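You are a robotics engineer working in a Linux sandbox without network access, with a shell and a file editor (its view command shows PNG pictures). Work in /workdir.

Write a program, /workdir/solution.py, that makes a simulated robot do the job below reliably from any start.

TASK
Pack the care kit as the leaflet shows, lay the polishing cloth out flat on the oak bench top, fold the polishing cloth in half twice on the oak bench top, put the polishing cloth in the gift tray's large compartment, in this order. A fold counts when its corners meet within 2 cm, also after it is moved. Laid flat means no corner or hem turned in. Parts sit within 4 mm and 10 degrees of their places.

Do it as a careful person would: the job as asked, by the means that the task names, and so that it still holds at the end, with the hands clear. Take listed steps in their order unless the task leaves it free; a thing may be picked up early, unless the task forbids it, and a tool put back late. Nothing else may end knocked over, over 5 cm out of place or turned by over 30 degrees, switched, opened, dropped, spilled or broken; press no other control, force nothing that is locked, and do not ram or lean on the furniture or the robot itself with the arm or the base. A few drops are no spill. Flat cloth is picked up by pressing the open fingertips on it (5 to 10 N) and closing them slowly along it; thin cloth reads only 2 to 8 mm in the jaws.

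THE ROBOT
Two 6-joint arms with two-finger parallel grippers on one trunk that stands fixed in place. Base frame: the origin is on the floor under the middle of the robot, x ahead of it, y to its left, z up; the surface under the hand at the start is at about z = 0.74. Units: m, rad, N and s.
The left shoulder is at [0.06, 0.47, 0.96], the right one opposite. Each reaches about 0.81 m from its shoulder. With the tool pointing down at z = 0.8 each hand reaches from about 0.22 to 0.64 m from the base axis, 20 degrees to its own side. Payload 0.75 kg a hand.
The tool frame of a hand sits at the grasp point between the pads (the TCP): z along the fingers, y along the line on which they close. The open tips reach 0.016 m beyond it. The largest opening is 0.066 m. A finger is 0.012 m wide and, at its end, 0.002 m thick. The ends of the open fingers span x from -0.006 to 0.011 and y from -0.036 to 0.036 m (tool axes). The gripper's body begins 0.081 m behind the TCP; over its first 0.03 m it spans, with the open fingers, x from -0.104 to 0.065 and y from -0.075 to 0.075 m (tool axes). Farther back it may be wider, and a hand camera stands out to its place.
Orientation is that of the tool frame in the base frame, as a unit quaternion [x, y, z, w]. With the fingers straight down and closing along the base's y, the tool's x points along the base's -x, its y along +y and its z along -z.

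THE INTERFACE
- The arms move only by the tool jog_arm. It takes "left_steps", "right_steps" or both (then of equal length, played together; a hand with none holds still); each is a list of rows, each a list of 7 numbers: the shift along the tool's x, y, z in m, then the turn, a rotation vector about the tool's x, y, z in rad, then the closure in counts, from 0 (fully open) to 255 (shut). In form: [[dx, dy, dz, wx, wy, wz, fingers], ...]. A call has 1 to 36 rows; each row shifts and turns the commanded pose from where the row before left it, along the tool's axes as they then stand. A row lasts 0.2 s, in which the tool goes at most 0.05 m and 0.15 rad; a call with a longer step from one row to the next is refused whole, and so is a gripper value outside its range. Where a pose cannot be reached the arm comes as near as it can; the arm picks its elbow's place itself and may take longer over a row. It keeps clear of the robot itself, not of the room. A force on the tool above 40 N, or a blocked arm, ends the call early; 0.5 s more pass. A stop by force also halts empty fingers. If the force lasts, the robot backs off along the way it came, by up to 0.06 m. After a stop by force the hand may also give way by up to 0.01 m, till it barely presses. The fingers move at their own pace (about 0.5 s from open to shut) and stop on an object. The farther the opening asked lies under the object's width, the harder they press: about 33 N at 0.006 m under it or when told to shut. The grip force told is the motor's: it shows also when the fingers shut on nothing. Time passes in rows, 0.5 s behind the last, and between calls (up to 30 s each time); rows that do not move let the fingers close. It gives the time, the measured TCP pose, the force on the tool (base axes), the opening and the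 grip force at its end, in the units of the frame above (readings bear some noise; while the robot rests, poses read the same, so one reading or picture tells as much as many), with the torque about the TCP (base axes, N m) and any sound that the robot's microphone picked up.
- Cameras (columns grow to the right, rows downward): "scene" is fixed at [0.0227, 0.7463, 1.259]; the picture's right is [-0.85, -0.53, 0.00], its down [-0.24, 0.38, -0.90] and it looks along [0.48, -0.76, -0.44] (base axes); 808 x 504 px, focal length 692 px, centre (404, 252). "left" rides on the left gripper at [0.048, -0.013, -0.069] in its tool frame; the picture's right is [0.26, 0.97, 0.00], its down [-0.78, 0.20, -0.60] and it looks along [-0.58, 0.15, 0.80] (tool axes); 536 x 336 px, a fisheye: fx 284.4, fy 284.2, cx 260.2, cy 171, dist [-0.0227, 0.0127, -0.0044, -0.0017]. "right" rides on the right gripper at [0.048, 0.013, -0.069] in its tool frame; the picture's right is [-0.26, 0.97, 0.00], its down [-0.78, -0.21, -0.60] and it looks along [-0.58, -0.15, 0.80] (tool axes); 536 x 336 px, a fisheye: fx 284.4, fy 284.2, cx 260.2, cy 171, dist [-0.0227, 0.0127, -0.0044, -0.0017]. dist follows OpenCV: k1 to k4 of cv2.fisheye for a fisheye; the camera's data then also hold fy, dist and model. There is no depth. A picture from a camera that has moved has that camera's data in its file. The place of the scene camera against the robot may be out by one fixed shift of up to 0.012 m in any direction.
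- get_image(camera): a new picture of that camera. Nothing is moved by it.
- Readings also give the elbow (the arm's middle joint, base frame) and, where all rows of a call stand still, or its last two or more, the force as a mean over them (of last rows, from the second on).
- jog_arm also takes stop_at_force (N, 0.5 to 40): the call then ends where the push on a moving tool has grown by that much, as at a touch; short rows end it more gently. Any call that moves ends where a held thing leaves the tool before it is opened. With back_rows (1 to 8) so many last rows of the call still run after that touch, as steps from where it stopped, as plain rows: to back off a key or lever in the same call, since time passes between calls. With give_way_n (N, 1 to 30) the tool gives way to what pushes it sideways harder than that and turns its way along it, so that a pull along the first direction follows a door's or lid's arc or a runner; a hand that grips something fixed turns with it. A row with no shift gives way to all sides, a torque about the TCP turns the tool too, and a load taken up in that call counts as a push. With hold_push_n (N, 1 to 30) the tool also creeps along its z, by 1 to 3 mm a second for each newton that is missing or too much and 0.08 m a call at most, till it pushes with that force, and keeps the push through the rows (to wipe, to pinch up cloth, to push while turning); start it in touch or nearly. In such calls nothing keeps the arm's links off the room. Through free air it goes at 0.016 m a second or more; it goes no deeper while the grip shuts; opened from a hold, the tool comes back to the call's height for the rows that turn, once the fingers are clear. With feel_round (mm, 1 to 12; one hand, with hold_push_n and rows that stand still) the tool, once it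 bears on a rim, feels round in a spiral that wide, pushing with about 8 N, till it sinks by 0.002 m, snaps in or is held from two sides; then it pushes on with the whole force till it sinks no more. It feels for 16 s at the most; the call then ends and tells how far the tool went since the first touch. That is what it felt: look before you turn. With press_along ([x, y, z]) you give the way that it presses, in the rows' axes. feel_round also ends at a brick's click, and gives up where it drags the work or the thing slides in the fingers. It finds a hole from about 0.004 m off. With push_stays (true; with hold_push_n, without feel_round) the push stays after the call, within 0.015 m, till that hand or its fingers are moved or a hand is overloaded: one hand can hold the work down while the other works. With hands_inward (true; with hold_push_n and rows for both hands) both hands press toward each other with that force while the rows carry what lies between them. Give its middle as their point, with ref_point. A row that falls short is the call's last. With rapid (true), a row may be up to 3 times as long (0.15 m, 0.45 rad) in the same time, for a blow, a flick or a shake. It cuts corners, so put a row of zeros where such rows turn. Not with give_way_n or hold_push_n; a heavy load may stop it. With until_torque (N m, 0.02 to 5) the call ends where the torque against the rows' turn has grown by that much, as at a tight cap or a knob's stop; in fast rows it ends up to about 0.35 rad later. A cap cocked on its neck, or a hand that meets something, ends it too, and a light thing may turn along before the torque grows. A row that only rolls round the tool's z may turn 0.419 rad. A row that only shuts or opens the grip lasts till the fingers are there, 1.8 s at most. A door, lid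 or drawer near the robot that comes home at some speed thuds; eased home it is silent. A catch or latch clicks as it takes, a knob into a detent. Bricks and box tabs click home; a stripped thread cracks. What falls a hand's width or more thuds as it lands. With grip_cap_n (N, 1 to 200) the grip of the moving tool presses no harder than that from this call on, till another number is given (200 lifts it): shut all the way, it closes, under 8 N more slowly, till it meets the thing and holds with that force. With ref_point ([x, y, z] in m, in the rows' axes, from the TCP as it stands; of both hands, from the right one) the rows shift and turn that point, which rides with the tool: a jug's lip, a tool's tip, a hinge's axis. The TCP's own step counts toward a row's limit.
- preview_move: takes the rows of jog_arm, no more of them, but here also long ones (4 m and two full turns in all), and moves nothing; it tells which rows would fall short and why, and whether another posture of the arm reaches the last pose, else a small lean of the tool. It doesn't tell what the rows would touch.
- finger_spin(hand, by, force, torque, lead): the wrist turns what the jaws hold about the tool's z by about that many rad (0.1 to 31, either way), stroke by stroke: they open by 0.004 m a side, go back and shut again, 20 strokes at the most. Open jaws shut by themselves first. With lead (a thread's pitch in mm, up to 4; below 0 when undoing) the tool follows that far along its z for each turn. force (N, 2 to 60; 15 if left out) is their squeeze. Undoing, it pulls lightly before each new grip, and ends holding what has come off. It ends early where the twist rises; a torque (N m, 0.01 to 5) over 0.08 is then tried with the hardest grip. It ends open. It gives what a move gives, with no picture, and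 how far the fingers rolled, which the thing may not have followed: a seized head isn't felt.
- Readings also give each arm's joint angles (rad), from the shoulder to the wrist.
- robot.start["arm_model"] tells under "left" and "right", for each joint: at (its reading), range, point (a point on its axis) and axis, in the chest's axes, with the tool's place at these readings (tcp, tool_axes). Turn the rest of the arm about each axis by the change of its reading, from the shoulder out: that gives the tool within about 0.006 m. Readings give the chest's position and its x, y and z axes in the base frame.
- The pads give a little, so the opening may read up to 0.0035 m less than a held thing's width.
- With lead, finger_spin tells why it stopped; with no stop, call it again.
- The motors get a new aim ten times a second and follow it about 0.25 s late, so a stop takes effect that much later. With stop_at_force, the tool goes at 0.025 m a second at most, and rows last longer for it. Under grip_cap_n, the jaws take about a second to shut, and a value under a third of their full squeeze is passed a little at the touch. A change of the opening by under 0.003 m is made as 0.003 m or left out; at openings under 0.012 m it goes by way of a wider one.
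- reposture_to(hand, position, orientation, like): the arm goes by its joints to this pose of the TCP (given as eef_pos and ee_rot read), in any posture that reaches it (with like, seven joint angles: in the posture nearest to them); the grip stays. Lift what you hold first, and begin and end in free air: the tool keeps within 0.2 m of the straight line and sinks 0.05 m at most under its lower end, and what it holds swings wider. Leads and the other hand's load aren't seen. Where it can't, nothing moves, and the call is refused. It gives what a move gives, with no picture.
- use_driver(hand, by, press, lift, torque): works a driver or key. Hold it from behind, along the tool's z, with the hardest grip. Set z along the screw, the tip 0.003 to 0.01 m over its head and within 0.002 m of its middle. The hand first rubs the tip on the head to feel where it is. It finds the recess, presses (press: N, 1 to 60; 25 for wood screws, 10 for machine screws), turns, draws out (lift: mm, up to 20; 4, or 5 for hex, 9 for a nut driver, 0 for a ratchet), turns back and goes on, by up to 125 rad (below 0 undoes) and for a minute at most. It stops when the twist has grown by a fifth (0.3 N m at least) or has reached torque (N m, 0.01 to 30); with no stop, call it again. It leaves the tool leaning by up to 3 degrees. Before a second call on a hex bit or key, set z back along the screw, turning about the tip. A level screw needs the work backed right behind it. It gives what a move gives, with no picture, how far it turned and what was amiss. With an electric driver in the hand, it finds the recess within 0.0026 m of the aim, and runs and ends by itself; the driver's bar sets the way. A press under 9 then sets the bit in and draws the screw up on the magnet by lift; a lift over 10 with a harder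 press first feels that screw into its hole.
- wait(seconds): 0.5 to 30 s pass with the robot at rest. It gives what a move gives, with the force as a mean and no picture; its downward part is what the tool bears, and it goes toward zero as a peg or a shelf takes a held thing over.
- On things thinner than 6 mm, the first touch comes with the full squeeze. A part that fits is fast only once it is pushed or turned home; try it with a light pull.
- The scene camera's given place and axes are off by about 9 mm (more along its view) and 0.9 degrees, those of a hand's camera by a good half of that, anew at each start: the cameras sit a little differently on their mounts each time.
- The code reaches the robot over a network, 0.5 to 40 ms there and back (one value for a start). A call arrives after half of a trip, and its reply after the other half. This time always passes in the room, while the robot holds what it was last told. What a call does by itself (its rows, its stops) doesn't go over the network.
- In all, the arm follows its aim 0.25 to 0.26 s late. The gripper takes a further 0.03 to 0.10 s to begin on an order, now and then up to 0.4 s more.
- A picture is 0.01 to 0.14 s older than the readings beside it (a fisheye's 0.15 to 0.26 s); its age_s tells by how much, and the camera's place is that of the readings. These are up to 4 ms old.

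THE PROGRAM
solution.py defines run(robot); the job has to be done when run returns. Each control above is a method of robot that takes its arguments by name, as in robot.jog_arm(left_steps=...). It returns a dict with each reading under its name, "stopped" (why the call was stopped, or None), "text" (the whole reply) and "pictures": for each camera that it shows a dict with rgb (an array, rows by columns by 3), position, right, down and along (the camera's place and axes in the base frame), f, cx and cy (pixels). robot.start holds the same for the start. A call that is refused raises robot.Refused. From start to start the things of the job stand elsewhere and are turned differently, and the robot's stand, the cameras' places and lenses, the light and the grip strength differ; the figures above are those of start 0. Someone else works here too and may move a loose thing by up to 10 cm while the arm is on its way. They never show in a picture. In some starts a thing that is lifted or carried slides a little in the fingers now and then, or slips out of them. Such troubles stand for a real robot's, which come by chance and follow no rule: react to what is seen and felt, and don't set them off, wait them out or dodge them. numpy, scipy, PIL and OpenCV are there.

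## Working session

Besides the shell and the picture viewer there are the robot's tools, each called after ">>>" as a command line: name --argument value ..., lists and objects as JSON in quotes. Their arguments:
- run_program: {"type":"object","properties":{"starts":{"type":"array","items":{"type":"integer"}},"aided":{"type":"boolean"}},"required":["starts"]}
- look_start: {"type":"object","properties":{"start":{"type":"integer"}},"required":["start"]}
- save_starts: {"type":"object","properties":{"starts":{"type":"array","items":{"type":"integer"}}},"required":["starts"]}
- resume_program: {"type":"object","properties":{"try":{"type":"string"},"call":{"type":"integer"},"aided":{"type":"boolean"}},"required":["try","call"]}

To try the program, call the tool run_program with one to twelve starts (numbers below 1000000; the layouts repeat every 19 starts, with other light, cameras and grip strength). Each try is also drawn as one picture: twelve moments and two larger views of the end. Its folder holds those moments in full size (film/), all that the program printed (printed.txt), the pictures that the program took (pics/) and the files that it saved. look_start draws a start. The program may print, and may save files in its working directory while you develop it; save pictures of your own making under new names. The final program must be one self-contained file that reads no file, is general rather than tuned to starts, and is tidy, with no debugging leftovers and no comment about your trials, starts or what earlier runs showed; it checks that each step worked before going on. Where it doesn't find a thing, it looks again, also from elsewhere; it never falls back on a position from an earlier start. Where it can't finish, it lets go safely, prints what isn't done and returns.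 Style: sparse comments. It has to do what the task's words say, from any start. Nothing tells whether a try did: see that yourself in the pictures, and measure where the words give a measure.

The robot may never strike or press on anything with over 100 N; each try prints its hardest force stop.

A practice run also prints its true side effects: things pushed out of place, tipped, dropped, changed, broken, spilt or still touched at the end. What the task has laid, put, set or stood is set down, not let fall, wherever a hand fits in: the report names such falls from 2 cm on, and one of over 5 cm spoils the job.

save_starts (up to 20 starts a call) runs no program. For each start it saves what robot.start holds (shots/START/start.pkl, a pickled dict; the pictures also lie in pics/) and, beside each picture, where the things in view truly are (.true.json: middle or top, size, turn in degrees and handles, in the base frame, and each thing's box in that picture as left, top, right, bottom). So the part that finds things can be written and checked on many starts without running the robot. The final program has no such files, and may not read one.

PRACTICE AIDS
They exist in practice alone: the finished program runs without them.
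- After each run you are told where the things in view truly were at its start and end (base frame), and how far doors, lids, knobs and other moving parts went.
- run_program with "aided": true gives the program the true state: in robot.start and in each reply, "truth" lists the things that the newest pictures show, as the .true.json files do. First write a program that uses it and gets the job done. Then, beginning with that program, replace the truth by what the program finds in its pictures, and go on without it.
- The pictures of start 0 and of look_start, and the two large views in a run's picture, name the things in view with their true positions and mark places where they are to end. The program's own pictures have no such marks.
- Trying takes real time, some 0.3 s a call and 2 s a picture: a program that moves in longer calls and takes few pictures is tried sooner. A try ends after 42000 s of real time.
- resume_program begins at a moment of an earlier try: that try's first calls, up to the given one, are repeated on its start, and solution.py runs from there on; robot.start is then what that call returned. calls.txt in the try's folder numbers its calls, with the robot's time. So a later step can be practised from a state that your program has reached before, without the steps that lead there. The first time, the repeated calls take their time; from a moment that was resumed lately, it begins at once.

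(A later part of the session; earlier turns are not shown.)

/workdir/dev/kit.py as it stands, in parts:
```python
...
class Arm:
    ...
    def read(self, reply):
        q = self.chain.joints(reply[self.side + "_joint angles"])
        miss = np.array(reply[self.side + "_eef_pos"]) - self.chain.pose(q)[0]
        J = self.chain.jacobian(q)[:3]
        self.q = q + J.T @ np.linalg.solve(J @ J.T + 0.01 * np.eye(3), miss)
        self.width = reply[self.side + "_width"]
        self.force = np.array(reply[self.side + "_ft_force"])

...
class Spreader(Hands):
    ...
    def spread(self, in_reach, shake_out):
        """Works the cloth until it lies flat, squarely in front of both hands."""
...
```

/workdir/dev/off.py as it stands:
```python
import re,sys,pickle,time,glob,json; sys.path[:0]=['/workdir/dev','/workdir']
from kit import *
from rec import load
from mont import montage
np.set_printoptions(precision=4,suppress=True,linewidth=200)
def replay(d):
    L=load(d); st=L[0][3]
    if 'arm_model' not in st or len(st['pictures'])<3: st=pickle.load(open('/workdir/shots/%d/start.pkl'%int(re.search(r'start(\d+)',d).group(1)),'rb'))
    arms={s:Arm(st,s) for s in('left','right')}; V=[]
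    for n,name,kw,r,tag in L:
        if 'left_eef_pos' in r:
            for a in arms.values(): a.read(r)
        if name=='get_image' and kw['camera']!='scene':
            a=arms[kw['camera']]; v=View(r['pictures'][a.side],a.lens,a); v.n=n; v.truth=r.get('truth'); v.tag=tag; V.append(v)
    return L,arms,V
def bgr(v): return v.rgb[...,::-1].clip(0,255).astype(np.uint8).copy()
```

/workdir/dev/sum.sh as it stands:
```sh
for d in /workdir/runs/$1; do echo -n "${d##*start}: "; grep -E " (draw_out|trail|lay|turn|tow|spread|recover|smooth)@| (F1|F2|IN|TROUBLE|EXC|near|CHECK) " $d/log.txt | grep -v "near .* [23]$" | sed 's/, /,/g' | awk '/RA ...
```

>>> run_program --starts '[1,2,3,4,6,7,8,9,10,14,17,18]' --aided true

```text
start 1: the program ran to its end; ended at 489 s after 247 calls; force stops 0; side effects: care basket was pushed out of place; picture: runs/127_start1/film.png
truly, at the start (base frame, m): silver dip jar middle [0.44, 0.313, 0.769], turned 39.0 degrees; gem wash bottle middle [0.545, 0.292, 0.786], turned 25.0 degrees; rouge stick middle [0.502, 0.267, 0.78], turned -91.0 degrees; polish stick middle [0.381, 0.28, 0.78], turned 82.0 degrees; buffing block middle [0.295, 0.286, 0.771], turned -71.0 degrees; polishing cloth middle [0.577, -0.387, 0.759], its own corners [[0.698, -0.346, 0.781], [0.531, -0.275, 0.745], [0.455, -0.415, 0.745], [0.626, -0.478, 0.747]], 41% lying open; oak bench top top [0.645, 0.085, 0.74], turned -90.0 degrees; gift tray's large compartment top [0.396, 0.085, 0.745], turned -90.0 degrees; gift tray middle [0.43, 0.085, 0.753], turned -90.0 degrees; care goods board middle [0.435, 0.267, 0.744], turned -91.0 degrees; small basket middle [0.574, -0.384, 0.77], turned -119.0 degrees
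truly, at the end (base frame, m): silver dip jar middle [0.44, 0.313, 0.769], turned 39.0 degrees; gem wash bottle middle [0.545, 0.292, 0.786], turned 25.0 degrees; rouge stick middle [0.502, 0.267, 0.78], turned -91.0 degrees; polish stick middle [0.381, 0.28, 0.78], turned 82.0 degrees; buffing block middle [0.295, 0.286, 0.771], turned -71.0 degrees; polishing cloth middle [0.403, 0.081, 0.751], its own corners [[0.341, 0.014, 0.746], [0.343, 0.007, 0.756], [0.343, 0.005, 0.751], [0.348, 0.016, 0.747]], 26% lying open; oak bench top top [0.645, 0.085, 0.74], turned -90.0 degrees; gift tray's large compartment top [0.396, 0.085, 0.745], turned -90.0 degrees; gift tray middle [0.43, 0.085, 0.753], turned -90.0 degrees; care goods board middle [0.435, 0.267, 0.744], turned -91.0 degrees; care kit leaflet middle [0.764, 0.177, 0.873], turned -80.0 degrees; teal t-shirt middle [0.627, 0.63, 0.766], its own corners (two of the hem, then the upper outer ends) [[0.604, 0.685, 0.746], [0.651, 0.66, 0.742], [0.593, 0.621, 0.741], [0.773, 0.632, 0.747]], the middle of its top edge [0.665, 0.591, 0.742], 20% lying open

start 2: the program ran to its end; ended at 472 s after 240 calls; force stops 0; side effects: care basket was pushed out of place; picture: runs/127_start2/film.png
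truly, at the start (base frame, m): silver dip jar middle [0.404, 0.24, 0.772], turned 163.0 degrees; gem wash bottle middle [0.562, 0.265, 0.786], turned -90.0 degrees; rouge stick middle [0.507, 0.265, 0.78], turned -90.0 degrees; polish stick middle [0.352, 0.351, 0.75], turned -180.0 degrees; buffing block middle [0.305, 0.242, 0.771], turned -4.0 degrees; polishing cloth middle [0.484, -0.341, 0.759], its own corners [[0.559, -0.238, 0.781], [0.382, -0.275, 0.745], [0.4, -0.434, 0.745], [0.576, -0.387, 0.747]], 41% lying open; oak bench top top [0.645, 0.085, 0.74], turned -90.0 degrees; gift tray's large compartment top [0.396, 0.085, 0.745], turned -90.0 degrees; gift tray middle [0.43, 0.085, 0.753], turned -90.0 degrees; care goods board middle [0.44, 0.265, 0.744], turned -90.0 degrees; small basket middle [0.48, -0.34, 0.77], turned -84.0 degrees
truly, at the end (base frame, m): silver dip jar middle [0.404, 0.24, 0.772], turned 163.0 degrees; gem wash bottle middle [0.562, 0.265, 0.786], turned -90.0 degrees; rouge stick middle [0.507, 0.265, 0.78], turned -90.0 degrees; polish stick middle [0.352, 0.351, 0.75], turned -180.0 degrees; buffing block middle [0.305, 0.242, 0.771], turned -4.0 degrees; polishing cloth middle [0.393, 0.09, 0.751], its own corners [[0.325, 0.026, 0.746], [0.344, 0.031, 0.752], [0.329, 0.022, 0.75], [0.331, 0.024, 0.748]], 26% lying open; oak bench top top [0.645, 0.085, 0.74], turned -90.0 degrees; gift tray's large compartment top [0.395, 0.085, 0.745], turned -90.0 degrees; gift tray middle [0.43, 0.085, 0.753], turned -90.0 degrees; care goods board middle [0.44, 0.265, 0.744], turned -90.0 degrees; care kit leaflet middle [0.791, 0.133, 0.873], turned -92.0 degrees

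start 3: the program ran to its end; ended at 480 s after 242 calls; force stops 0; side effects: care basket was pushed out of place; picture: runs/127_start3/film.png
truly, at the start (base frame, m): silver dip jar middle [0.446, 0.293, 0.772], turned 47.0 degrees; gem wash bottle middle [0.625, 0.213, 0.778], turned 59.0 degrees; rouge stick middle [0.556, 0.27, 0.78], turned -42.0 degrees; polish stick middle [0.342, 0.206, 0.77], turned -174.0 degrees; buffing block middle [0.355, 0.333, 0.751], turned 110.0 degrees; polishing cloth middle [0.482, -0.459, 0.759], its own corners [[0.591, -0.393, 0.781], [0.413, -0.36, 0.745], [0.369, -0.514, 0.745], [0.55, -0.537, 0.747]], 40% lying open; oak bench top top [0.645, 0.085, 0.74], turned -90.0 degrees; gift tray's large compartment top [0.396, 0.085, 0.745], turned -90.0 degrees; gift tray middle [0.43, 0.085, 0.753], turned -90.0 degrees; small basket middle [0.479, -0.457, 0.77], turned -106.0 degrees; teal t-shirt middle [0.627, 0.63, 0.766], its own corners (two of the hem, then the upper outer ends) [[0.604, 0.685, 0.746], [0.651, 0.66, 0.742], [0.593, 0.621, 0.741], [0.773, 0.632, 0.747]], the middle of its top edge [0.665, 0.591, 0.742], 20% lying open
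truly, at the end (base frame, m): silver dip jar middle [0.446, 0.293, 0.772], turned 47.0 degrees; gem wash bottle middle [0.625, 0.213, 0.778], turned 59.0 degrees; rouge stick middle [0.556, 0.27, 0.78], turned -42.0 degrees; polish stick middle [0.342, 0.206, 0.77], turned -173.0 degrees; buffing block middle [0.355, 0.333, 0.751], turned 110.0 degrees; polishing cloth middle [0.386, 0.076, 0.75], its own corners [[0.319, 0.014, 0.746], [0.313, 0.019, 0.752], [0.316, 0.017, 0.75], [0.319, 0.013, 0.748]], 26% lying open; oak bench top top [0.645, 0.085, 0.74], turned -90.0 degrees; gift tray's large compartment top [0.396, 0.085, 0.745], turned -90.0 degrees; gift tray middle [0.43, 0.085, 0.753], turned -90.0 degrees; care goods board middle [0.44, 0.265, 0.744], turned -90.0 degrees; care kit leaflet middle [0.779, 0.037, 0.873], turned -91.0 degrees; teal t-shirt middle [0.627, 0.63, 0.766], its own corners (two of the hem, then the upper outer ends) [[0.604, 0.685, 0.746], [0.651, 0.66, 0.742], [0.593, 0.621, 0.741], [0.773, 0.632, 0.747]], the middle of its top edge [0.665, 0.591, 0.742], 20% lying open

start 4: the program ran to its end; ended at 450 s after 233 calls; force stops 0; side effects: care basket was pushed out of place; picture: runs/127_start4/film.png
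truly, at the start (base frame, m): silver dip jar middle [0.443, 0.265, 0.772], turned -90.0 degrees; gem wash bottle middle [0.636, 0.238, 0.755], turned 85.0 degrees; rouge stick middle [0.386, 0.287, 0.78], turned -91.0 degrees; polish stick middle [0.538, 0.344, 0.75], turned -180.0 degrees; buffing block middle [0.326, 0.265, 0.771], turned -90.0 degrees; polishing cloth middle [0.523, -0.386, 0.759], its own corners [[0.632, -0.319, 0.781], [0.454, -0.287, 0.745], [0.411, -0.441, 0.745], [0.592, -0.463, 0.747]], 40% lying open; oak bench top top [0.645, 0.085, 0.74], turned -90.0 degrees; gift tray's large compartment top [0.396, 0.085, 0.745], turned -90.0 degrees; gift tray middle [0.43, 0.085, 0.753], turned -90.0 degrees; care goods board middle [0.44, 0.265, 0.744], turned -90.0 degrees; small basket middle [0.52, -0.384, 0.77], turned -106.0 degrees
truly, at the end (base frame, m): silver dip jar middle [0.443, 0.265, 0.772], turned -90.0 degrees; gem wash bottle middle [0.636, 0.238, 0.755], turned 85.0 degrees; rouge stick middle [0.386, 0.287, 0.78], turned -91.0 degrees; polish stick middle [0.538, 0.344, 0.75], turned -180.0 degrees; buffing block middle [0.326, 0.265, 0.771], turned -90.0 degrees; polishing cloth middle [0.395, 0.073, 0.75], its own corners [[0.323, 0.012, 0.746], [0.326, 0.007, 0.752], [0.327, 0.009, 0.749], [0.332, 0.006, 0.748]], 26% lying open; oak bench top top [0.645, 0.085, 0.74], turned -90.0 degrees; gift tray's large compartment top [0.395, 0.085, 0.745], turned -90.0 degrees; gift tray middle [0.43, 0.085, 0.753], turned -90.0 degrees; care goods board middle [0.44, 0.265, 0.744], turned -90.0 degrees; care kit leaflet middle [0.778, 0.16, 0.873], turned -102.0 degrees; teal t-shirt middle [0.627, 0.63, 0.766], its own corners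 (two of the hem, then the upper outer ends) [[0.604, 0.685, 0.746], [0.651, 0.66, 0.742], [0.593, 0.621, 0.741], [0.773, 0.632, 0.747]], the middle of its top edge [0.665, 0.591, 0.742], 20% lying open

start 6: the program ran to its end; ended at 572 s after 304 calls; force stops 0; side effects: care basket was pushed out of place; picture: runs/127_start6/film.png
truly, at the start (base frame, m): silver dip jar middle [0.398, 0.268, 0.772], turned -91.0 degrees; gem wash bottle middle [0.582, 0.235, 0.757], turned -102.0 degrees; rouge stick middle [0.452, 0.318, 0.772], turned 114.0 degrees; polish stick middle [0.323, 0.208, 0.768], turned 129.0 degrees; buffing block middle [0.283, 0.32, 0.768], turned -52.0 degrees; polishing cloth middle [0.525, -0.379, 0.759], its own corners [[0.608, -0.282, 0.781], [0.429, -0.306, 0.745], [0.435, -0.466, 0.745], [0.614, -0.431, 0.747]], 40% lying open; oak bench top top [0.595, 0.085, 0.74], turned -90.0 degrees; gift tray's large compartment top [0.346, 0.085, 0.745], turned -90.0 degrees; gift tray middle [0.38, 0.085, 0.753], turned -90.0 degrees; care goods board middle [0.394, 0.268, 0.744], turned -91.0 degrees; care kit leaflet middle [0.736, 0.131, 0.873], turned -79.0 degrees; small basket middle [0.522, -0.378, 0.77], turned -88.0 degrees
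truly, at the end (base frame, m): silver dip jar middle [0.398, 0.268, 0.772], turned -91.0 degrees; gem wash bottle middle [0.582, 0.235, 0.757], turned -102.0 degrees; rouge stick middle [0.452, 0.318, 0.772], turned 114.0 degrees; polish stick middle [0.323, 0.208, 0.768], turned 129.0 degrees; buffing block middle [0.283, 0.32, 0.768], turned -52.0 degrees; polishing cloth middle [0.463, -0.231, 0.742], its own corners [[0.6, -0.375, 0.741], [0.598, -0.099, 0.741], [0.368, -0.094, 0.747], [0.409, -0.36, 0.748]], 87% lying open; oak bench top top [0.595, 0.085, 0.74], turned -90.0 degrees; small basket middle [0.715, -0.484, 0.77], turned -90.0 degrees; care goods board middle [0.394, 0.268, 0.744], turned -91.0 degrees; gift tray middle [0.38, 0.085, 0.753], turned -90.0 degrees; care kit leaflet middle [0.736, 0.131, 0.873], turned -79.0 degrees; teal t-shirt middle [0.577, 0.63, 0.766], its own corners (two of the hem, then the upper outer ends) [[0.554, 0.685, 0.746], [0.601, 0.66, 0.742], [0.543, 0.621, 0.741], [0.723, 0.632, 0.747]], the middle of its top edge [0.615, 0.591, 0.742], 20% lying open

start 7: the program ran to its end; ended at 492 s after 249 calls; force stops 0; side effects: care basket was pushed out of place; picture: runs/127_start7/film.png
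truly, at the start (base frame, m): silver dip jar middle [0.443, 0.265, 0.772], turned -90.0 degrees; gem wash bottle middle [0.558, 0.294, 0.786], turned 25.0 degrees; rouge stick middle [0.544, 0.214, 0.772], turned -174.0 degrees; polish stick middle [0.38, 0.206, 0.77], turned 6.0 degrees; buffing block middle [0.326, 0.265, 0.771], turned -90.0 degrees; polishing cloth middle [0.691, -0.315, 0.759], its own corners [[0.796, -0.241, 0.781], [0.616, -0.22, 0.745], [0.582, -0.377, 0.745], [0.764, -0.387, 0.747]], 40% lying open; oak bench top top [0.645, 0.085, 0.74], turned -90.0 degrees; gift tray's large compartment top [0.396, 0.085, 0.745], turned -90.0 degrees; teal t-shirt middle [0.627, 0.63, 0.766], its own corners (two of the hem, then the upper outer ends) [[0.604, 0.685, 0.746], [0.651, 0.66, 0.742], [0.593, 0.621, 0.741], [0.773, 0.632, 0.747]], the middle of its top edge [0.665, 0.591, 0.742], 20% lying open; gift tray middle [0.43, 0.085, 0.753], turned -90.0 degrees
truly, at the end (base frame, m): silver dip jar middle [0.443, 0.265, 0.772], turned -90.0 degrees; gem wash bottle middle [0.558, 0.294, 0.786], turned 25.0 degrees; rouge stick middle [0.544, 0.214, 0.772], turned -174.0 degrees; polish stick middle [0.381, 0.206, 0.77], turned 5.0 degrees; buffing block middle [0.326, 0.265, 0.771], turned -90.0 degrees; polishing cloth middle [0.392, 0.077, 0.75], its own corners [[0.321, 0.014, 0.746], [0.32, 0.016, 0.756], [0.322, 0.018, 0.75], [0.326, 0.014, 0.747]], 25% lying open; oak bench top top [0.645, 0.085, 0.74], turned -90.0 degrees; gift tray's large compartment top [0.396, 0.085, 0.745], turned -90.0 degrees; gift tray middle [0.43, 0.085, 0.753], turned -90.0 degrees; care goods board middle [0.44, 0.265, 0.744], turned -90.0 degrees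; care kit leaflet middle [0.776, 0.091, 0.873], turned -93.0 degrees

start 8: the program ran to its end; ended at 494 s after 248 calls; force stops 0; side effects: care basket was pushed out of place; picture: runs/127_start8/film.png
truly, at the start (base frame, m): silver dip jar middle [0.456, 0.273, 0.772], turned -86.0 degrees; gem wash bottle middle [0.516, 0.283, 0.786], turned 179.0 degrees; rouge stick middle [0.637, 0.207, 0.75], turned -170.0 degrees; polish stick middle [0.403, 0.286, 0.78], turned 180.0 degrees; buffing block middle [0.294, 0.279, 0.769], turned -131.0 degrees; polishing cloth middle [0.633, -0.456, 0.759], its own corners [[0.699, -0.346, 0.781], [0.526, -0.401, 0.745], [0.559, -0.557, 0.745], [0.73, -0.493, 0.747]], 40% lying open; oak bench top top [0.645, 0.085, 0.74], turned -90.0 degrees; gift tray's large compartment top [0.395, 0.085, 0.745], turned -90.0 degrees; teal t-shirt middle [0.627, 0.63, 0.766], its own corners (two of the hem, then the upper outer ends) [[0.604, 0.685, 0.746], [0.651, 0.66, 0.742], [0.593, 0.621, 0.741], [0.773, 0.632, 0.747]], the middle of its top edge [0.665, 0.591, 0.742], 20% lying open; gift tray middle [0.43, 0.085, 0.753], turned -90.0 degrees
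truly, at the end (base frame, m): silver dip jar middle [0.456, 0.273, 0.772], turned -86.0 degrees; gem wash bottle middle [0.516, 0.283, 0.786], turned 179.0 degrees; rouge stick middle [0.637, 0.207, 0.75], turned -170.0 degrees; polish stick middle [0.403, 0.286, 0.78], turned 180.0 degrees; buffing block middle [0.294, 0.279, 0.769], turned -131.0 degrees; polishing cloth middle [0.393, 0.083, 0.75], its own corners [[0.318, 0.024, 0.746], [0.322, 0.024, 0.755], [0.324, 0.023, 0.75], [0.326, 0.022, 0.748]], 26% lying open; oak bench top top [0.645, 0.085, 0.74], turned -90.0 degrees; gift tray's large compartment top [0.395, 0.085, 0.745], turned -90.0 degrees; gift tray middle [0.43, 0.085, 0.753], turned -90.0 degrees; care goods board middle [0.453, 0.272, 0.744], turned -86.0 degrees; care kit leaflet middle [0.79, 0.037, 0.873], turned -80.0 degrees

start 9: the program ran to its end; ended at 481 s after 234 calls; force stops 0; side effects: care basket was pushed out of place; picture: runs/127_start9/film.png
truly, at the start (base frame, m): silver dip jar middle [0.3, 0.265, 0.772], turned 167.0 degrees; gem wash bottle middle [0.578, 0.233, 0.786], turned 119.0 degrees; rouge stick middle [0.497, 0.294, 0.78], turned 12.0 degrees; polish stick middle [0.57, 0.353, 0.75], turned 1.0 degrees; buffing block middle [0.378, 0.333, 0.751], turned -90.0 degrees; polishing cloth middle [0.506, -0.325, 0.759], its own corners [[0.587, -0.226, 0.781], [0.408, -0.253, 0.745], [0.416, -0.413, 0.745], [0.595, -0.376, 0.747]], 40% lying open; oak bench top top [0.645, 0.085, 0.74], turned -90.0 degrees; gift tray's large compartment top [0.395, 0.085, 0.745], turned -90.0 degrees; gift tray middle [0.43, 0.085, 0.753], turned -90.0 degrees; care goods board middle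 [0.44, 0.265, 0.744], turned -90.0 degrees; small basket middle [0.502, -0.324, 0.77], turned -87.0 degrees; care kit leaflet middle [0.78, 0.054, 0.873], turned -105.0 degrees
truly, at the end (base frame, m): silver dip jar middle [0.3, 0.265, 0.772], turned 167.0 degrees; gem wash bottle middle [0.578, 0.233, 0.786], turned 119.0 degrees; rouge stick middle [0.497, 0.294, 0.78], turned 12.0 degrees; polish stick middle [0.57, 0.353, 0.75], turned 1.0 degrees; buffing block middle [0.378, 0.333, 0.751], turned -90.0 degrees; polishing cloth middle [0.398, 0.091, 0.75], its own corners [[0.323, 0.036, 0.746], [0.329, 0.024, 0.749], [0.327, 0.029, 0.75], [0.328, 0.035, 0.748]], 26% lying open; oak bench top top [0.645, 0.085, 0.74], turned -90.0 degrees; gift tray's large compartment top [0.395, 0.085, 0.745], turned -90.0 degrees; gift tray middle [0.43, 0.085, 0.753], turned -90.0 degrees; care goods board middle [0.44, 0.265, 0.744], turned -90.0 degrees; care kit leaflet middle [0.78, 0.054, 0.873], turned -105.0 degrees

start 10: the program ran to its end; ended at 462 s after 233 calls; force stops 0; side effects: care basket was pushed out of place; picture: runs/127_start10/film.png
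truly, at the start (base frame, m): silver dip jar middle [0.447, 0.243, 0.772], turned -78.0 degrees; gem wash bottle middle [0.627, 0.261, 0.756], turned 88.0 degrees; rouge stick middle [0.301, 0.342, 0.75], turned 0.0 degrees; polish stick middle [0.315, 0.206, 0.77], turned 113.0 degrees; buffing block middle [0.326, 0.265, 0.771], turned -90.0 degrees; polishing cloth middle [0.592, -0.406, 0.759], its own corners [[0.633, -0.285, 0.781], [0.475, -0.374, 0.745], [0.54, -0.52, 0.745], [0.694, -0.422, 0.747]], 40% lying open; oak bench top top [0.645, 0.085, 0.74], turned -90.0 degrees; gift tray's large compartment top [0.396, 0.085, 0.745], turned -90.0 degrees; care goods board middle [0.44, 0.265, 0.744], turned -90.0 degrees; gift tray middle [0.43, 0.085, 0.753], turned -90.0 degrees
truly, at the end (base frame, m): silver dip jar middle [0.447, 0.243, 0.772], turned -78.0 degrees; gem wash bottle middle [0.627, 0.261, 0.756], turned 88.0 degrees; rouge stick middle [0.301, 0.342, 0.75], turned 0.0 degrees; polish stick middle [0.315, 0.206, 0.77], turned 113.0 degrees; buffing block middle [0.326, 0.265, 0.771], turned -90.0 degrees; polishing cloth middle [0.388, 0.054, 0.751], its own corners [[0.319, -0.007, 0.746], [0.314, 0.001, 0.753], [0.316, -0.003, 0.754], [0.325, -0.008, 0.747]], 26% lying open; oak bench top top [0.645, 0.085, 0.74], turned -90.0 degrees; gift tray's large compartment top [0.396, 0.085, 0.745], turned -90.0 degrees; gift tray middle [0.43, 0.085, 0.753], turned -90.0 degrees; care goods board middle [0.44, 0.265, 0.744], turned -90.0 degrees; care kit leaflet middle [0.75, 0.059, 0.873], turned -93.0 degrees

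start 14: the program ran to its end; ended at 483 s after 242 calls; force stops 0; side effects: care basket was pushed out of place; picture: runs/127_start14/film.png
truly, at the start (base frame, m): silver dip jar middle [0.396, 0.267, 0.772], turned -87.0 degrees; gem wash bottle middle [0.567, 0.206, 0.755], turned 38.0 degrees; rouge stick middle [0.412, 0.22, 0.772], turned -92.0 degrees; polish stick middle [0.295, 0.251, 0.78], turned 23.0 degrees; buffing block middle [0.489, 0.278, 0.771], turned -87.0 degrees; polishing cloth middle [0.67, -0.454, 0.759], its own corners [[0.745, -0.351, 0.781], [0.568, -0.389, 0.745], [0.587, -0.548, 0.745], [0.763, -0.5, 0.747]], 39% lying open; oak bench top top [0.595, 0.085, 0.74], turned -90.0 degrees; gift tray's large compartment top [0.346, 0.085, 0.745], turned -90.0 degrees; care goods board middle [0.393, 0.267, 0.744], turned -87.0 degrees; gift tray middle [0.38, 0.085, 0.753], turned -90.0 degrees; care kit leaflet middle [0.716, 0.157, 0.873], turned -87.0 degrees
truly, at the end (base frame, m): silver dip jar middle [0.396, 0.267, 0.772], turned -87.0 degrees; gem wash bottle middle [0.567, 0.206, 0.755], turned 38.0 degrees; rouge stick middle [0.412, 0.22, 0.772], turned -92.0 degrees; polish stick middle [0.295, 0.251, 0.78], turned 23.0 degrees; buffing block middle [0.489, 0.278, 0.771], turned -87.0 degrees; polishing cloth middle [0.338, 0.067, 0.75], its own corners [[0.269, -0.002, 0.746], [0.271, 0.005, 0.754], [0.28, -0.004, 0.748], [0.275, 0.001, 0.748]], 26% lying open; oak bench top top [0.595, 0.085, 0.74], turned -90.0 degrees; gift tray's large compartment top [0.346, 0.085, 0.745], turned -90.0 degrees; gift tray middle [0.38, 0.085, 0.753], turned -90.0 degrees; care goods board middle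 [0.393, 0.267, 0.744], turned -87.0 degrees; care kit leaflet middle [0.716, 0.157, 0.873], turned -87.0 degrees

start 17: the program ran to its end; ended at 473 s after 244 calls; force stops 0; side effects: care basket was pushed out of place; picture: runs/127_start17/film.png
truly, at the start (base frame, m): silver dip jar middle [0.481, 0.285, 0.772], turned -170.0 degrees; gem wash bottle middle [0.542, 0.253, 0.786], turned 158.0 degrees; rouge stick middle [0.394, 0.254, 0.78], turned 77.0 degrees; polish stick middle [0.351, 0.206, 0.77], turned -150.0 degrees; buffing block middle [0.337, 0.291, 0.771], turned -96.0 degrees; polishing cloth middle [0.512, -0.339, 0.759], its own corners [[0.617, -0.265, 0.781], [0.437, -0.245, 0.745], [0.404, -0.401, 0.745], [0.586, -0.412, 0.747]], 40% lying open; oak bench top top [0.645, 0.085, 0.74], turned -90.0 degrees; gift tray's large compartment top [0.396, 0.085, 0.745], turned -90.0 degrees; care goods board middle [0.44, 0.265, 0.744], turned -90.0 degrees; gift tray middle [0.43, 0.085, 0.753], turned -90.0 degrees; small basket middle [0.509, -0.337, 0.77], turned -102.0 degrees
truly, at the end (base frame, m): silver dip jar middle [0.481, 0.285, 0.772], turned -170.0 degrees; gem wash bottle middle [0.542, 0.253, 0.786], turned 158.0 degrees; rouge stick middle [0.394, 0.254, 0.78], turned 77.0 degrees; polish stick middle [0.352, 0.206, 0.77], turned -149.0 degrees; buffing block middle [0.337, 0.291, 0.771], turned -96.0 degrees; polishing cloth middle [0.392, 0.08, 0.75], its own corners [[0.319, 0.02, 0.746], [0.318, 0.021, 0.751], [0.32, 0.025, 0.75], [0.325, 0.016, 0.748]], 26% lying open; oak bench top top [0.645, 0.085, 0.74], turned -90.0 degrees; gift tray's large compartment top [0.396, 0.085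, 0.745], turned -90.0 degrees; gift tray middle [0.43, 0.085, 0.753], turned -90.0 degrees; care goods board middle [0.44, 0.265, 0.744], turned -90.0 degrees; care kit leaflet middle [0.79, 0.068, 0.873], turned -78.0 degrees

start 18: the program ran to its end; ended at 481 s after 248 calls; force stops 0; side effects: care basket was pushed out of place; picture: runs/127_start18/film.png
truly, at the start (base frame, m): silver dip jar middle [0.404, 0.25, 0.772], turned -83.0 degrees; gem wash bottle middle [0.462, 0.25, 0.786], turned 39.0 degrees; rouge stick middle [0.344, 0.35, 0.75], turned -1.0 degrees; polish stick middle [0.411, 0.314, 0.772], turned 106.0 degrees; buffing block middle [0.3, 0.213, 0.764], turned 91.0 degrees; polishing cloth middle [0.632, -0.434, 0.759], its own corners [[0.709, -0.332, 0.781], [0.531, -0.367, 0.745], [0.547, -0.526, 0.745], [0.723, -0.481, 0.747]], 41% lying open; oak bench top top [0.645, 0.085, 0.74], turned -90.0 degrees; gift tray's large compartment top [0.396, 0.085, 0.745], turned -90.0 degrees; care goods board middle [0.44, 0.265, 0.744], turned -90.0 degrees; gift tray middle [0.43, 0.085, 0.753], turned -90.0 degrees
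truly, at the end (base frame, m): silver dip jar middle [0.404, 0.25, 0.772], turned -83.0 degrees; gem wash bottle middle [0.462, 0.25, 0.786], turned 39.0 degrees; rouge stick middle [0.344, 0.35, 0.75], turned -1.0 degrees; polish stick middle [0.411, 0.314, 0.772], turned 106.0 degrees; buffing block middle [0.3, 0.213, 0.764], turned 91.0 degrees; polishing cloth middle [0.388, 0.069, 0.75], its own corners [[0.315, 0.013, 0.746], [0.322, -0.001, 0.752], [0.321, 0.014, 0.748], [0.322, 0.016, 0.748]], 27% lying open; oak bench top top [0.645, 0.085, 0.74], turned -90.0 degrees; gift tray's large compartment top [0.395, 0.085, 0.745], turned -90.0 degrees; gift tray middle [0.43, 0.085, 0.753], turned -90.0 degrees; care goods board middle [0.44, 0.265, 0.744], turned -90.0 degrees; care kit leaflet middle [0.777, 0.204, 0.873], turned -95.0 degrees
```

```bash
cd /workdir/dev; sh sum.sh '127_*'; python3 u2.py 127
```

```text
1: draw_out36 u39 u40 w99 lay99 w00 FLAT.00(138,t276) {165  F1 [[1,-4,-2],[-7,6,-1]]} u50 {208  F2 [[0,7,1],[8,4,13],[7,5,15]] 9 17} u26 {237  IN [[8,3,1],[4,-8,8],[3,-5,16]] 12 18} {247  IN [[7,2,1],[2,-9,5],[2,-7,10]] 12 14} 
10: draw_out36 u41 w99 lay99 w00 FLAT.00(124,t243) {151  F1 [[-4,-2,-6],[-8,1,-4]]} u51 {194  F2 [[2,5,1],[-7,1,12],[-5,0,16]] 10 17} u26 {223  IN [[5,-1,1],[-4,8,9],[-1,4,12]] 13 15} {233  IN [[6,-1,1],[-5,8,7],[-3,4,8]] 14 15} 
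14: draw_out37 u42 w99 lay99 smooth99 w00 FLAT.00(133,t267) {160  F1 [[3,-2,-7],[-8,3,-2]]} u51 {203  F2 [[-2,7,3],[6,27,5],[-2,7,21]] 28 28} u26 {232  IN [[14,-2,2],[6,2,2],[2,8,14]] 16 20} {242  IN [[11,-2,2],[6,3,2],[2,7,8]] 13 14} 
17: draw_out40 u39 w00 lay00 smooth00 w00 FLAT.00(135,t260) {162  F1 [[-4,-4,-8],[-8,3,-8]]} u51 {205  F2 [[5,6,2],[2,4,3],[-1,1,4]] 8 8} u26 {234  IN [[6,-4,2],[1,5,4],[0,2,5]] 10 10} {244  IN [[6,-4,2],[1,5,4],[-1,1,5]] 10 10} 
18: draw_out40 u38 w99 lay99 smooth99 w99 FLAT.99(137,t267) {164  F1 [[1,-5,-3],[-8,5,-12]]} u50 {209  F2 [[0,7,3],[-1,8,6],[4,7,19]] 8 21} u25 {238  IN [[7,3,2],[6,-2,5],[10,-15,20]] 18 27} {248  IN [[6,1,2],[7,3,2],[7,-14,6]] 17 17} 
2: draw_out36 u38 w95 lay95 smooth98 w99 FLAT.99(133,t258) {158  F1 [[-5,-4,-11],[2,18,-2]]} u50 {201  F2 [[4,5,4],[1,7,5],[-9,21,8]] 23 24} u26 {230  IN [[6,-2,2],[4,-4,4],[19,5,6]] 20 21} {240  IN [[6,-2,2],[4,-4,4],[19,5,6]] 20 21} 
3: draw_out38 u39 w00 lay00 smooth00 w98 FLAT.98(133,t265) {160  F1 [[-2,3,-3],[-5,5,-2]]} u51 {203  F2 [[0,0,2],[2,-2,3],[-4,-5,5]] 7 8} u27 {232  IN [[1,0,2],[-2,4,4],[-5,6,6]] 8 10} {242  IN [[0,-1,2],[-3,3,4],[-6,5,6]] 8 10} 
4: draw_out36 u36 w00 lay00 w99 FLAT.99(124,t243) {151  F1 [[-8,-7,-7],[-10,5,-1]]} u51 {194  F2 [[3,6,2],[6,8,2],[1,5,10]] 10 11} u27 {223  IN [[10,-6,2],[4,-3,3],[5,-4,6]] 12 12} {233  IN [[9,-6,2],[4,-3,3],[3,-5,6]] 11 11} 
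6: draw_out36 u38 w87 lay87 w88 w88 w84 lay84 w84 w84 w83 lay83 w83 w85 u82 w87 lay87 !spread {304  EXC SystemError('time') [('run',63),('finish',2439),('spread',2177),('} 
7: draw_out36 u39 w98 lay98 smooth99 w98 FLAT.98(142,t289) {167  F1 [[1,-3,-10],[-7,3,-3]]} u51 {210  F2 [[1,4,3],[1,4,5],[1,2,13]] 4 13} u26 {239  IN [[5,0,2],[2,4,4],[1,1,10]] 5 10} {249  IN [[5,0,1],[1,4,4],[-1,2,10]] 6 11} 
8: draw_out34 u36 w00 lay00 w99 smooth99 FLAT.99(139,t282) {166  F1 [[-4,-5,-3],[-6,4,-3]]} u51 {209  F2 [[3,7,2],[8,10,4],[2,4,11]] 13 13} u26 {238  IN [[8,-3,2],[7,-1,3],[4,1,12]] 9 13} {248  IN [[8,-2,2],[6,-1,4],[4,0,9]] 8 10} 
9: draw_out37 u37 w99 lay99 w00 FLAT.00(127,t260) {152  F1 [[-2,-2,-3],[-9,3,-1]]} u51 {195  F2 [[0,5,3],[-2,5,5],[0,4,7]] 5 8} u26 {224  IN [[7,-11,3],[6,-1,3],[5,-6,4]] 13 13} {234  IN [[5,-1,2],[6,-12,3],[4,-7,4]] 13 14} 
127_1   0,7 8,4 7,5          -1,-1 0,-1 -2,-1     -1,0 -1,2 -5,0       -1,2 1,-1 5,-1       1,-1 1,-2 2,-1       -2,7 9,2 7,2         5.1
127_10  2,5 -7,1 -5,0        -2,0 8,3 3,-1        0,0 0,0 0,0          1,0 -5,-5 -6,-3      0,1 0,-2 0,-1        1,6 -4,-3 -8,-5      2.2
127_14  -2,7 6,27 -2,7       -1,-2 -6,0 -2,-2     -1,0 -1,-1 -1,0      2,1 3,-12 -3,-3      -1,0 0,-3 1,0        -3,6 2,11 -7,2       8.6
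127_17  5,6 2,4 -1,1         -1,2 -2,-1 -1,-1     -1,0 -1,-1 -4,0      1,-2 -4,-1 4,0       0,0 0,0 1,-1         4,6 -5,1 -1,-1       4.7
127_18  0,7 -1,8 4,7         -2,0 -2,2 -4,0       0,0 -2,-1 0,0        -1,0 7,-3 15,3       0,0 -3,0 -1,-3       -3,7 -1,6 14,7       5.1
127_2   4,5 1,7 -9,21        -2,0 -2,-2 -5,-4     0,1 0,1 -4,0         0,0 5,-2 13,2        0,0 0,0 0,0          2,6 4,4 -5,19        8.2
127_3   0,0 2,-2 -4,-5       -1,0 -1,1 0,-1       1,-1 0,-1 -3,-1      0,2 -5,0 1,2         1,-1 1,-1 1,-1       1,0 -3,-3 -5,-6      4.6
127_4   6,8 3,6 1,5          -1,1 -2,-2 -2,-2     0,0 0,0 -1,1         1,1 2,0 6,1          0,-1 0,0 1,-2        6,9 3,4 5,3          8.6
127_7   1,4 1,4 1,2          -1,1 -1,0 -1,0       0,0 0,0 -2,0         0,0 -4,-2 1,-1       0,0 0,-1 -1,-2       0,5 -4,1 -2,-1       7.1
127_8   3,7 8,10 2,4         -3,0 -4,0 -2,-1      0,0 -1,-2 -5,0       3,1 -2,-1 4,1        -1,0 0,-1 1,0        2,8 1,6 0,4          4.3
127_9   0,5 -2,5 0,4         -1,-1 -2,-2 -2,-3    0,0 -1,0 -1,1        2,2 11,2 14,5        0,-1 1,-1 1,-1       1,5 7,4 12,6         9.0
mean    2,6 2,7 -1,5         -1,0 -1,0 -2,-1      0,0 -1,0 -2,0        1,1 1,-2 5,1         0,0 0,-1 1,-1        1,6 1,3 1,3         
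sd      2,2 4,7 4,6          1,1 3,2 2,1          1,0 1,1 2,1          1,1 5,4 7,2          1,1 1,1 1,1          3,2 4,4 7,6         
```

```bash
cd /workdir/dev; cut -c1-190 ../runs/127_start6/log.txt | grep -v "near " | head -70; sed -n 1,40p ev.py
```

```text
   4    6   see_basket@0  [522, -374] 2 w65.9/65.9 [[606,-282,41],[427,-306,5],[433,-466,5],[612,-431,7]] 0.40
  11   18    see@4  share 0.45 c[528, -374] short 71  w65.9/65.9 [[606,-282,41],[427,-306,5],[433,-466,5],[612,-431,7]] 0.40
  15   26      see_basket@11  [522, -374] 2 w65.9/65.9 [[606,-282,41],[427,-306,5],[433,-466,5],[612,-431,7]] 0.40
  23   42      see_basket@21  [436, -512] -0 w65.9/65.5 [[523,-423,38],[342,-437,5],[342,-606,5],[523,-574,6]] 0.40
  23   42     move_basket@11   w65.9/65.5 [[523,-423,38],[342,-437,5],[342,-606,5],[523,-574,6]] 0.40
  29   55     pinch right True 3.1 [-75, 22, -25]
  34   68     see_basket@32  [436, -512] -0 w65.9/65.9 [[398,-215,1],[411,-103,1],[366,-317,1],[486,-307,1]] 0.36
  34   68    draw_out@11  [436, -512] -0 w65.9/65.9 [[398,-215,1],[411,-103,1],[366,-317,1],[486,-307,1]] 0.36
  40   77    see@34  share 0.34 c[423, -211] short 111  w65.9/65.9 [[398,-215,1],[411,-103,1],[366,-317,1],[486,-307,1]] 0.36
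  42   82     see_basket@40  [436, -512] -0 w65.9/65.9 [[398,-215,1],[411,-103,1],[366,-317,1],[486,-307,1]] 0.36
  52  103     see_basket@48  [719, -478] -0 w65.9/65.9 [[398,-215,1],[411,-103,1],[366,-317,1],[486,-307,1]] 0.36
  52  103    move_basket@40   w65.9/65.9 [[398,-215,1],[411,-103,1],[366,-317,1],[486,-307,1]] 0.36
  58  111    see@52  share 0.34 c[424, -210] short 109  w65.9/65.9 [[398,-215,1],[411,-103,1],[366,-317,1],[486,-307,1]] 0.36
  63  125     turn@58   w65.9/65.9 [[382,-128,1],[496,-93,1],[281,-98,1],[299,-220,1]] 0.38
  69  134     see@63  share 0.35 c[392, -144] short 107  w65.9/65.9 [[382,-128,1],[496,-93,1],[281,-98,1],[299,-220,1]] 0.38
  77  149      pinch left True 2.7 [-7, 16, 5]
  77  149     take_hem@69 left  w2.7/65.9 [[382,-128,1],[496,-93,1],[305,-103,17],[297,-228,1]] 0.37
  85  164      pinch right True 2.0 [-5, -19, 7]
  85  164     take_hem@77 right  w2.7/2.0 [[382,-128,1],[496,-93,1],[307,-79,25],[314,-221,30]] 0.36
  96  190      see@89  share 0.83 c[359, -237] short 39  w30.0/65.9 [[466,-395,1],[498,-126,1],[237,-99,25],[265,-361,9]] 0.87
 101  200      tow@96   w30.0/12.1 [[593,-379,1],[586,-104,1],[321,-119,25],[390,-371,9]] 0.87
 101  200     lay@85   w30.0/12.1 [[593,-379,1],[586,-104,1],[321,-119,25],[390,-371,9]] 0.87
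 101  200    open_out@58   w30.0/12.1 [[593,-379,1],[586,-104,1],[321,-119,25],[390,-371,9]] 0.87
 109  212    see@101  share 0.84 c[467, -235] short 36  w30.0/65.9 [[593,-379,1],[586,-104,1],[321,-119,25],[390,-371,9]] 0.87
 114  224    tow@109   w30.0/11.7 [[534,-576,1],[542,-304,1],[279,-302,26],[332,-561,9]] 0.88
 120  233    see@114  share 0.82 c[416, -427] short 35  w30.0/65.9 [[534,-576,1],[542,-304,1],[279,-302,26],[332,-561,9]] 0.88
 125  245    tow@120   w30.0/11.7 [[602,-365,1],[602,-93,1],[337,-101,26],[400,-357,9]] 0.88
 133  257    see@125  share 0.83 c[478, -220] short 36  w30.0/65.9 [[602,-365,1],[602,-93,1],[337,-101,26],[400,-357,9]] 0.88
 140  268      pinch left True 2.0 [-7, 23, 20]
 140  268     take_hem@133 left  w2.0/65.9 [[600,-365,1],[597,-91,1],[354,-88,30],[396,-352,9]] 0.86
 146  280        stopped stopped in row 3 (right hand): the held thing left the tool; the commanded pose is now the measured 
 147  280      pinch right False 0.8 [12, -23, -14]
 156  290      pinch right True 2.0 [23, -26, -14]
 156  290     take_hem@140 right  w2.0/2.0 [[598,-366,1],[597,-91,1],[355,-89,32],[412,-350,10]] 0.82
 167  314      see@160  share 0.79 c[349, -235] short 35  w30.4/65.9 [[456,-388,1],[477,-119,1],[261,-87,19],[269,-356,11]] 0.83
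 172  325      tow@167   w30.4/11.3 [[596,-379,1],[595,-105,1],[370,-95,13],[407,-361,11]] 0.84
 172  325     lay@156   w30.4/11.3 [[596,-379,1],[595,-105,1],[370,-95,13],[407,-361,11]] 0.84
 172  325    open_out@133   w30.4/11.3 [[596,-379,1],[595,-105,1],[370,-95,13],[407,-361,11]] 0.84
 180  336    see@172  share 0.80 c[478, -232] short 39  w30.4/65.9 [[596,-379,1],[595,-105,1],[370,-95,13],[407,-361,11]] 0.84
 185  349    tow@180   w30.4/12.5 [[528,-579,1],[538,-306,1],[317,-285,7],[340,-556,11]] 0.84
 191  358    see@185  share 0.79 c[415, -427] short 42  w30.4/65.9 [[528,-579,1],[538,-306,1],[317,-285,7],[340,-556,11]] 0.84
 196  370    tow@191   w30.4/11.3 [[606,-362,1],[597,-89,1],[371,-86,6],[418,-353,11]] 0.84
 204  382    see@196  share 0.80 c[482, -219] short 41  w30.4/65.5 [[606,-362,1],[597,-89,1],[371,-86,6],[418,-353,11]] 0.84
 211  393      pinch left True 2.3 [-4, 22, -5]
 211  393     take_hem@204 left  w2.3/65.5 [[605,-360,1],[590,-85,1],[368,-87,6],[414,-349,11]] 0.81
 218  404      pinch right True 2.0 [24, -18, -16]
 218  404     take_hem@211 right  w2.3/2.0 [[604,-360,1],[591,-85,1],[368,-87,6],[425,-348,8]] 0.78
 229  429      see@222  share 0.79 c[352, -231] short 39  w30.4/65.9 [[458,-387,1],[481,-114,1],[260,-87,21],[276,-349,7]] 0.83
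 234  440      tow@229   w30.4/11.7 [[595,-375,1],[593,-99,1],[370,-95,21],[410,-354,7]] 0.83
 234  440     lay@218   w30.4/11.7 [[595,-375,1],[593,-99,1],[370,-95,21],[410,-354,7]] 0.83
 234  440    open_out@204   w30.4/11.7 [[595,-375,1],[593,-99,1],[370,-95,21],[410,-354,7]] 0.83
 242  451    see@234  share 0.80 c[477, -228] short 37  w30.4/65.5 [[595,-375,1],[593,-99,1],[370,-95,21],[410,-354,7]] 0.83
 247  464    tow@242   w30.4/12.1 [[527,-582,1],[536,-308,1],[320,-292,17],[342,-556,7]] 0.83
 251  470    see@247  share 0.79 c[413, -431] short 36  w30.4/65.5 [[527,-582,1],[536,-308,1],[320,-292,17],[342,-556,7]] 0.83
 256  483    tow@251   w30.4/11.3 [[599,-363,1],[595,-90,1],[377,-85,17],[414,-347,7]] 0.85
 262  491    see@256  share 0.80 c[479, -218] short 38  w30.4/65.9 [[599,-363,1],[595,-90,1],[377,-85,17],[414,-347,7]] 0.85
 267  501     turn@262   w30.4/65.9 [[586,-314,1],[540,-53,1],[323,-79,17],[405,-331,7]] 0.82
 273  509     see@267  share 0.79 c[443, -194] short 38  w30.4/65.9 [[586,-314,1],[540,-53,1],[323,-79,17],[405,-331,7]] 0.82
 280  523      pinch left True 2.3 [-4, 26, -4]
 280  523     take_hem@273 left  w2.3/65.9 [[587,-314,1],[536,-50,1],[323,-79,13],[403,-331,7]] 0.80
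 288  536      pinch right True 2.0 [26, -14, -18]
 288  536     take_hem@280 right  w2.3/2.0 [[585,-316,1],[537,-50,1],[324,-75,15],[408,-329,6]] 0.78
 299  561      see@292  share 0.83 c[348, -232] short 34  w30.0/65.9 [[460,-386,1],[480,-114,1],[257,-88,7],[270,-357,8]] 0.86
 304  572      tow@299   w30.0/12.5 [[598,-375,1],[596,-99,1],[366,-94,7],[407,-360,8]] 0.87
 304  572     lay@288   w30.0/12.5 [[598,-375,1],[596,-99,1],[366,-94,7],[407,-360,8]] 0.87
 304  572    open_out@262   w30.0/12.5 [[598,-375,1],[596,-99,1],[366,-94,7],[407,-360,8]] 0.87
 304  572   spread@4 RAISED SystemError('time')
 304  572  finish@0 RAISED SystemError('time')
 304  572  EXC SystemError('time') [('run', 63), ('finish', 2439), ('spread', 2177), ('see', 7)]
"""ev.py cols scale RUN starts(a,b) 'pattern:offs[:which]' ... : pictures relative to the last picture before a log line"""
from off import *
import re
ims=[];lab=[]
for k in sys.argv[4].split(','):
    d='/workdir/runs/%s_start%s'%(sys.argv[3],k); P=[(n,r['pictures']) for n,name,kw,r,tag in load(d) if name=='get_image']
    for spec in sys.argv[5:]:
        pat,offs,*w=spec.split(':'); N=[int(l.split()[0]) for l in open(d+'/log.txt') if re.search(pat,l)]
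        if not N: continue
        i=max(i for i,(n,_) in enumerate(P) if n<=N[int(w[0]) if w else -1])
        for o in map(int,offs.split(',')):
            n,ps=P[min(i+o,len(P)-1)]
            for c,p in ps.items():
                im=p['rgb'][...,::-1]; im=cv2.resize(im[60:250,430:733],(536,336)) if c=='scene' else im
                ims.append((255*(im/255)**.75).astype(np.uint8)); lab.append('%s:%d'%(k,n))
montage(ims,'/workdir/tmp/m.png',int(sys.argv[1]),float(sys.argv[2]),lab)
```

```bash
cd /workdir/dev; python3 ev.py 3 0.9 127 6 'see@63:-1' 'pinch left:0:0' 'pinch right:0:0' 'see@89:-2,-1,0' 'see@101:-2,-1,0'
```

```text
(no output)
```

View /workdir/tmp/m.png

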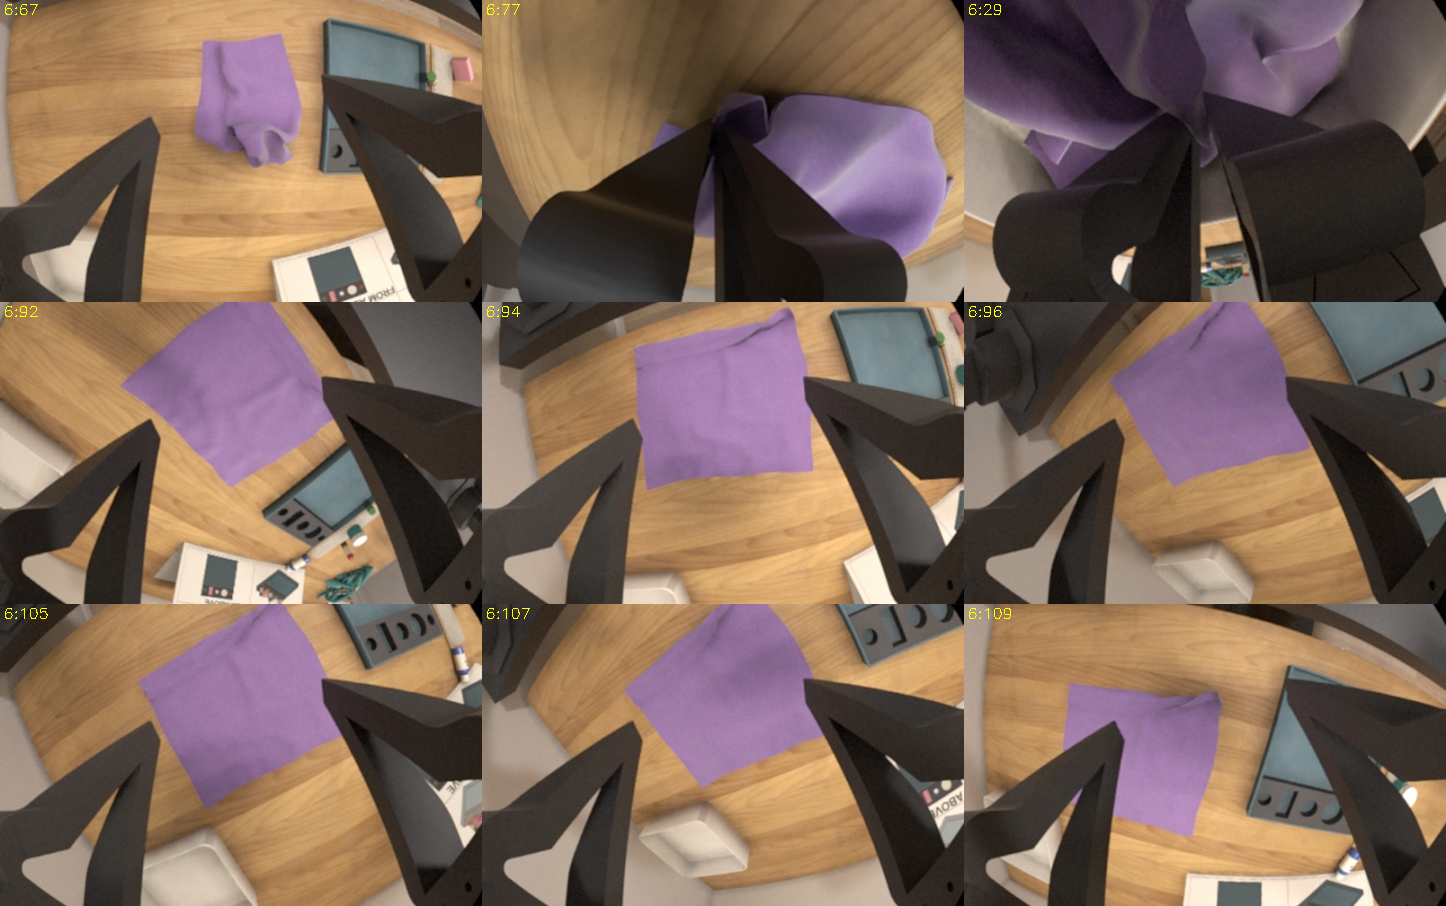

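```bash
cd /workdir/dev; cat > l1.py <<'EOF'
"""first lay outcome per layout"""
import re,glob,sys,numpy as np
from collections import defaultdict
R=defaultdict(list)
for d in sorted(glob.glob('/workdir/runs/1[0-9][0-9]_*')):
    run=int(d.split('/')[-1][:3]); k=int(d.split('start')[1])
    if run<int(sys.argv[1]): continue
    try: L=open(d+'/log.txt').read().split('\n')
    except: continue
    l=[x for x in L if ' lay@' in x and 'RAISED' not in x]
    if not l or not any('draw_out@' in x for x in L): continue
    sp=[x for x in L if ' spread@' in x]
    n=len([x for x in L[:L.index(sp[0])] if ' lay@' in x]) if sp else 0
    R[k%19].append('%d:%s%s%s'%(run,l[0].split()[-1][1:],'x%d'%n if n>1 else '','!' if sp and 'RAISED' in sp[0] else ''))
for k in sorted(R): print(k,*R[k])
EOF
python3 l1.py 100
```

```text
0 100:.98 102:.42x3! 106:.97 107:.99 108:.93! 109:.99 111:.00 114:.98 115:.00 117:.00
1 102:.99 106:.84 108:.98! 109:.00 113:.00 115:.98 116:.99 117:.99 127:.99
2 100:.97 106:.76 107:.98 108:.99! 113:.97 114:.98 115:.99 116:.99 127:.95
3 100:.00 106:.99 108:.98! 109:.97! 111:.00 114:.99 115:.98 116:.99 117:.99 127:.00
4 100:.97 102:.97 106:.97 107:.98 108:.98! 109:.98 111:.99 114:.98 116:.00 127:.00
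5 100:.78x2! 102:.95x2 106:.97 108:.99! 109:.00 112:.98 113:.00 114:.00 117:.98
6 106:.99 107:.99 109:.98 112:.00 113:.98x2 116:.98 127:.87x4!
7 102:.00 106:.87 108:.93! 111:.64x2 112:.99 113:.98 114:.99 117:.99 127:.98
8 102:.92 106:.99 108:.00! 109:.00 112:.00 113:.98 114:.82x2! 116:.99 127:.00
9 100:.98 106:.00 108:.87! 112:.96 113:.98 116:.95 127:.99
10 100:.95x2 102:.99 106:.97 107:.98 108:.98! 111:.99 112:.99 114:.00 116:.00 117:.00 127:.99
11 100:.98 106:.99 108:.00! 111:.00 113:.99 115:.00 116:.98 117:.97
12 102:.99 107:.98 109:.98! 111:.96 114:.98 115:.00 117:.00
13 100:.94x3! 102:.97 107:.99 109:.97 111:.00 114:.98 115:.99 116:.00 117:.93
14 100:.98 107:.85x3! 109:.99 111:.99 115:.93 116:.99 127:.99
15 100:.99 107:.91 111:.97 113:.00 114:.00 115:.98 117:.00
16 100:.97 107:.97 109:.97 111:.00 113:.99 114:.00 115:.93 117:.97
17 102:.99 107:.90 109:.99 111:.99 113:.98 115:.98 116:.00 127:.00
18 102:.94x2! 107:.99x2! 108:.00! 113:.99 115:.00 117:.98 127:.99
```

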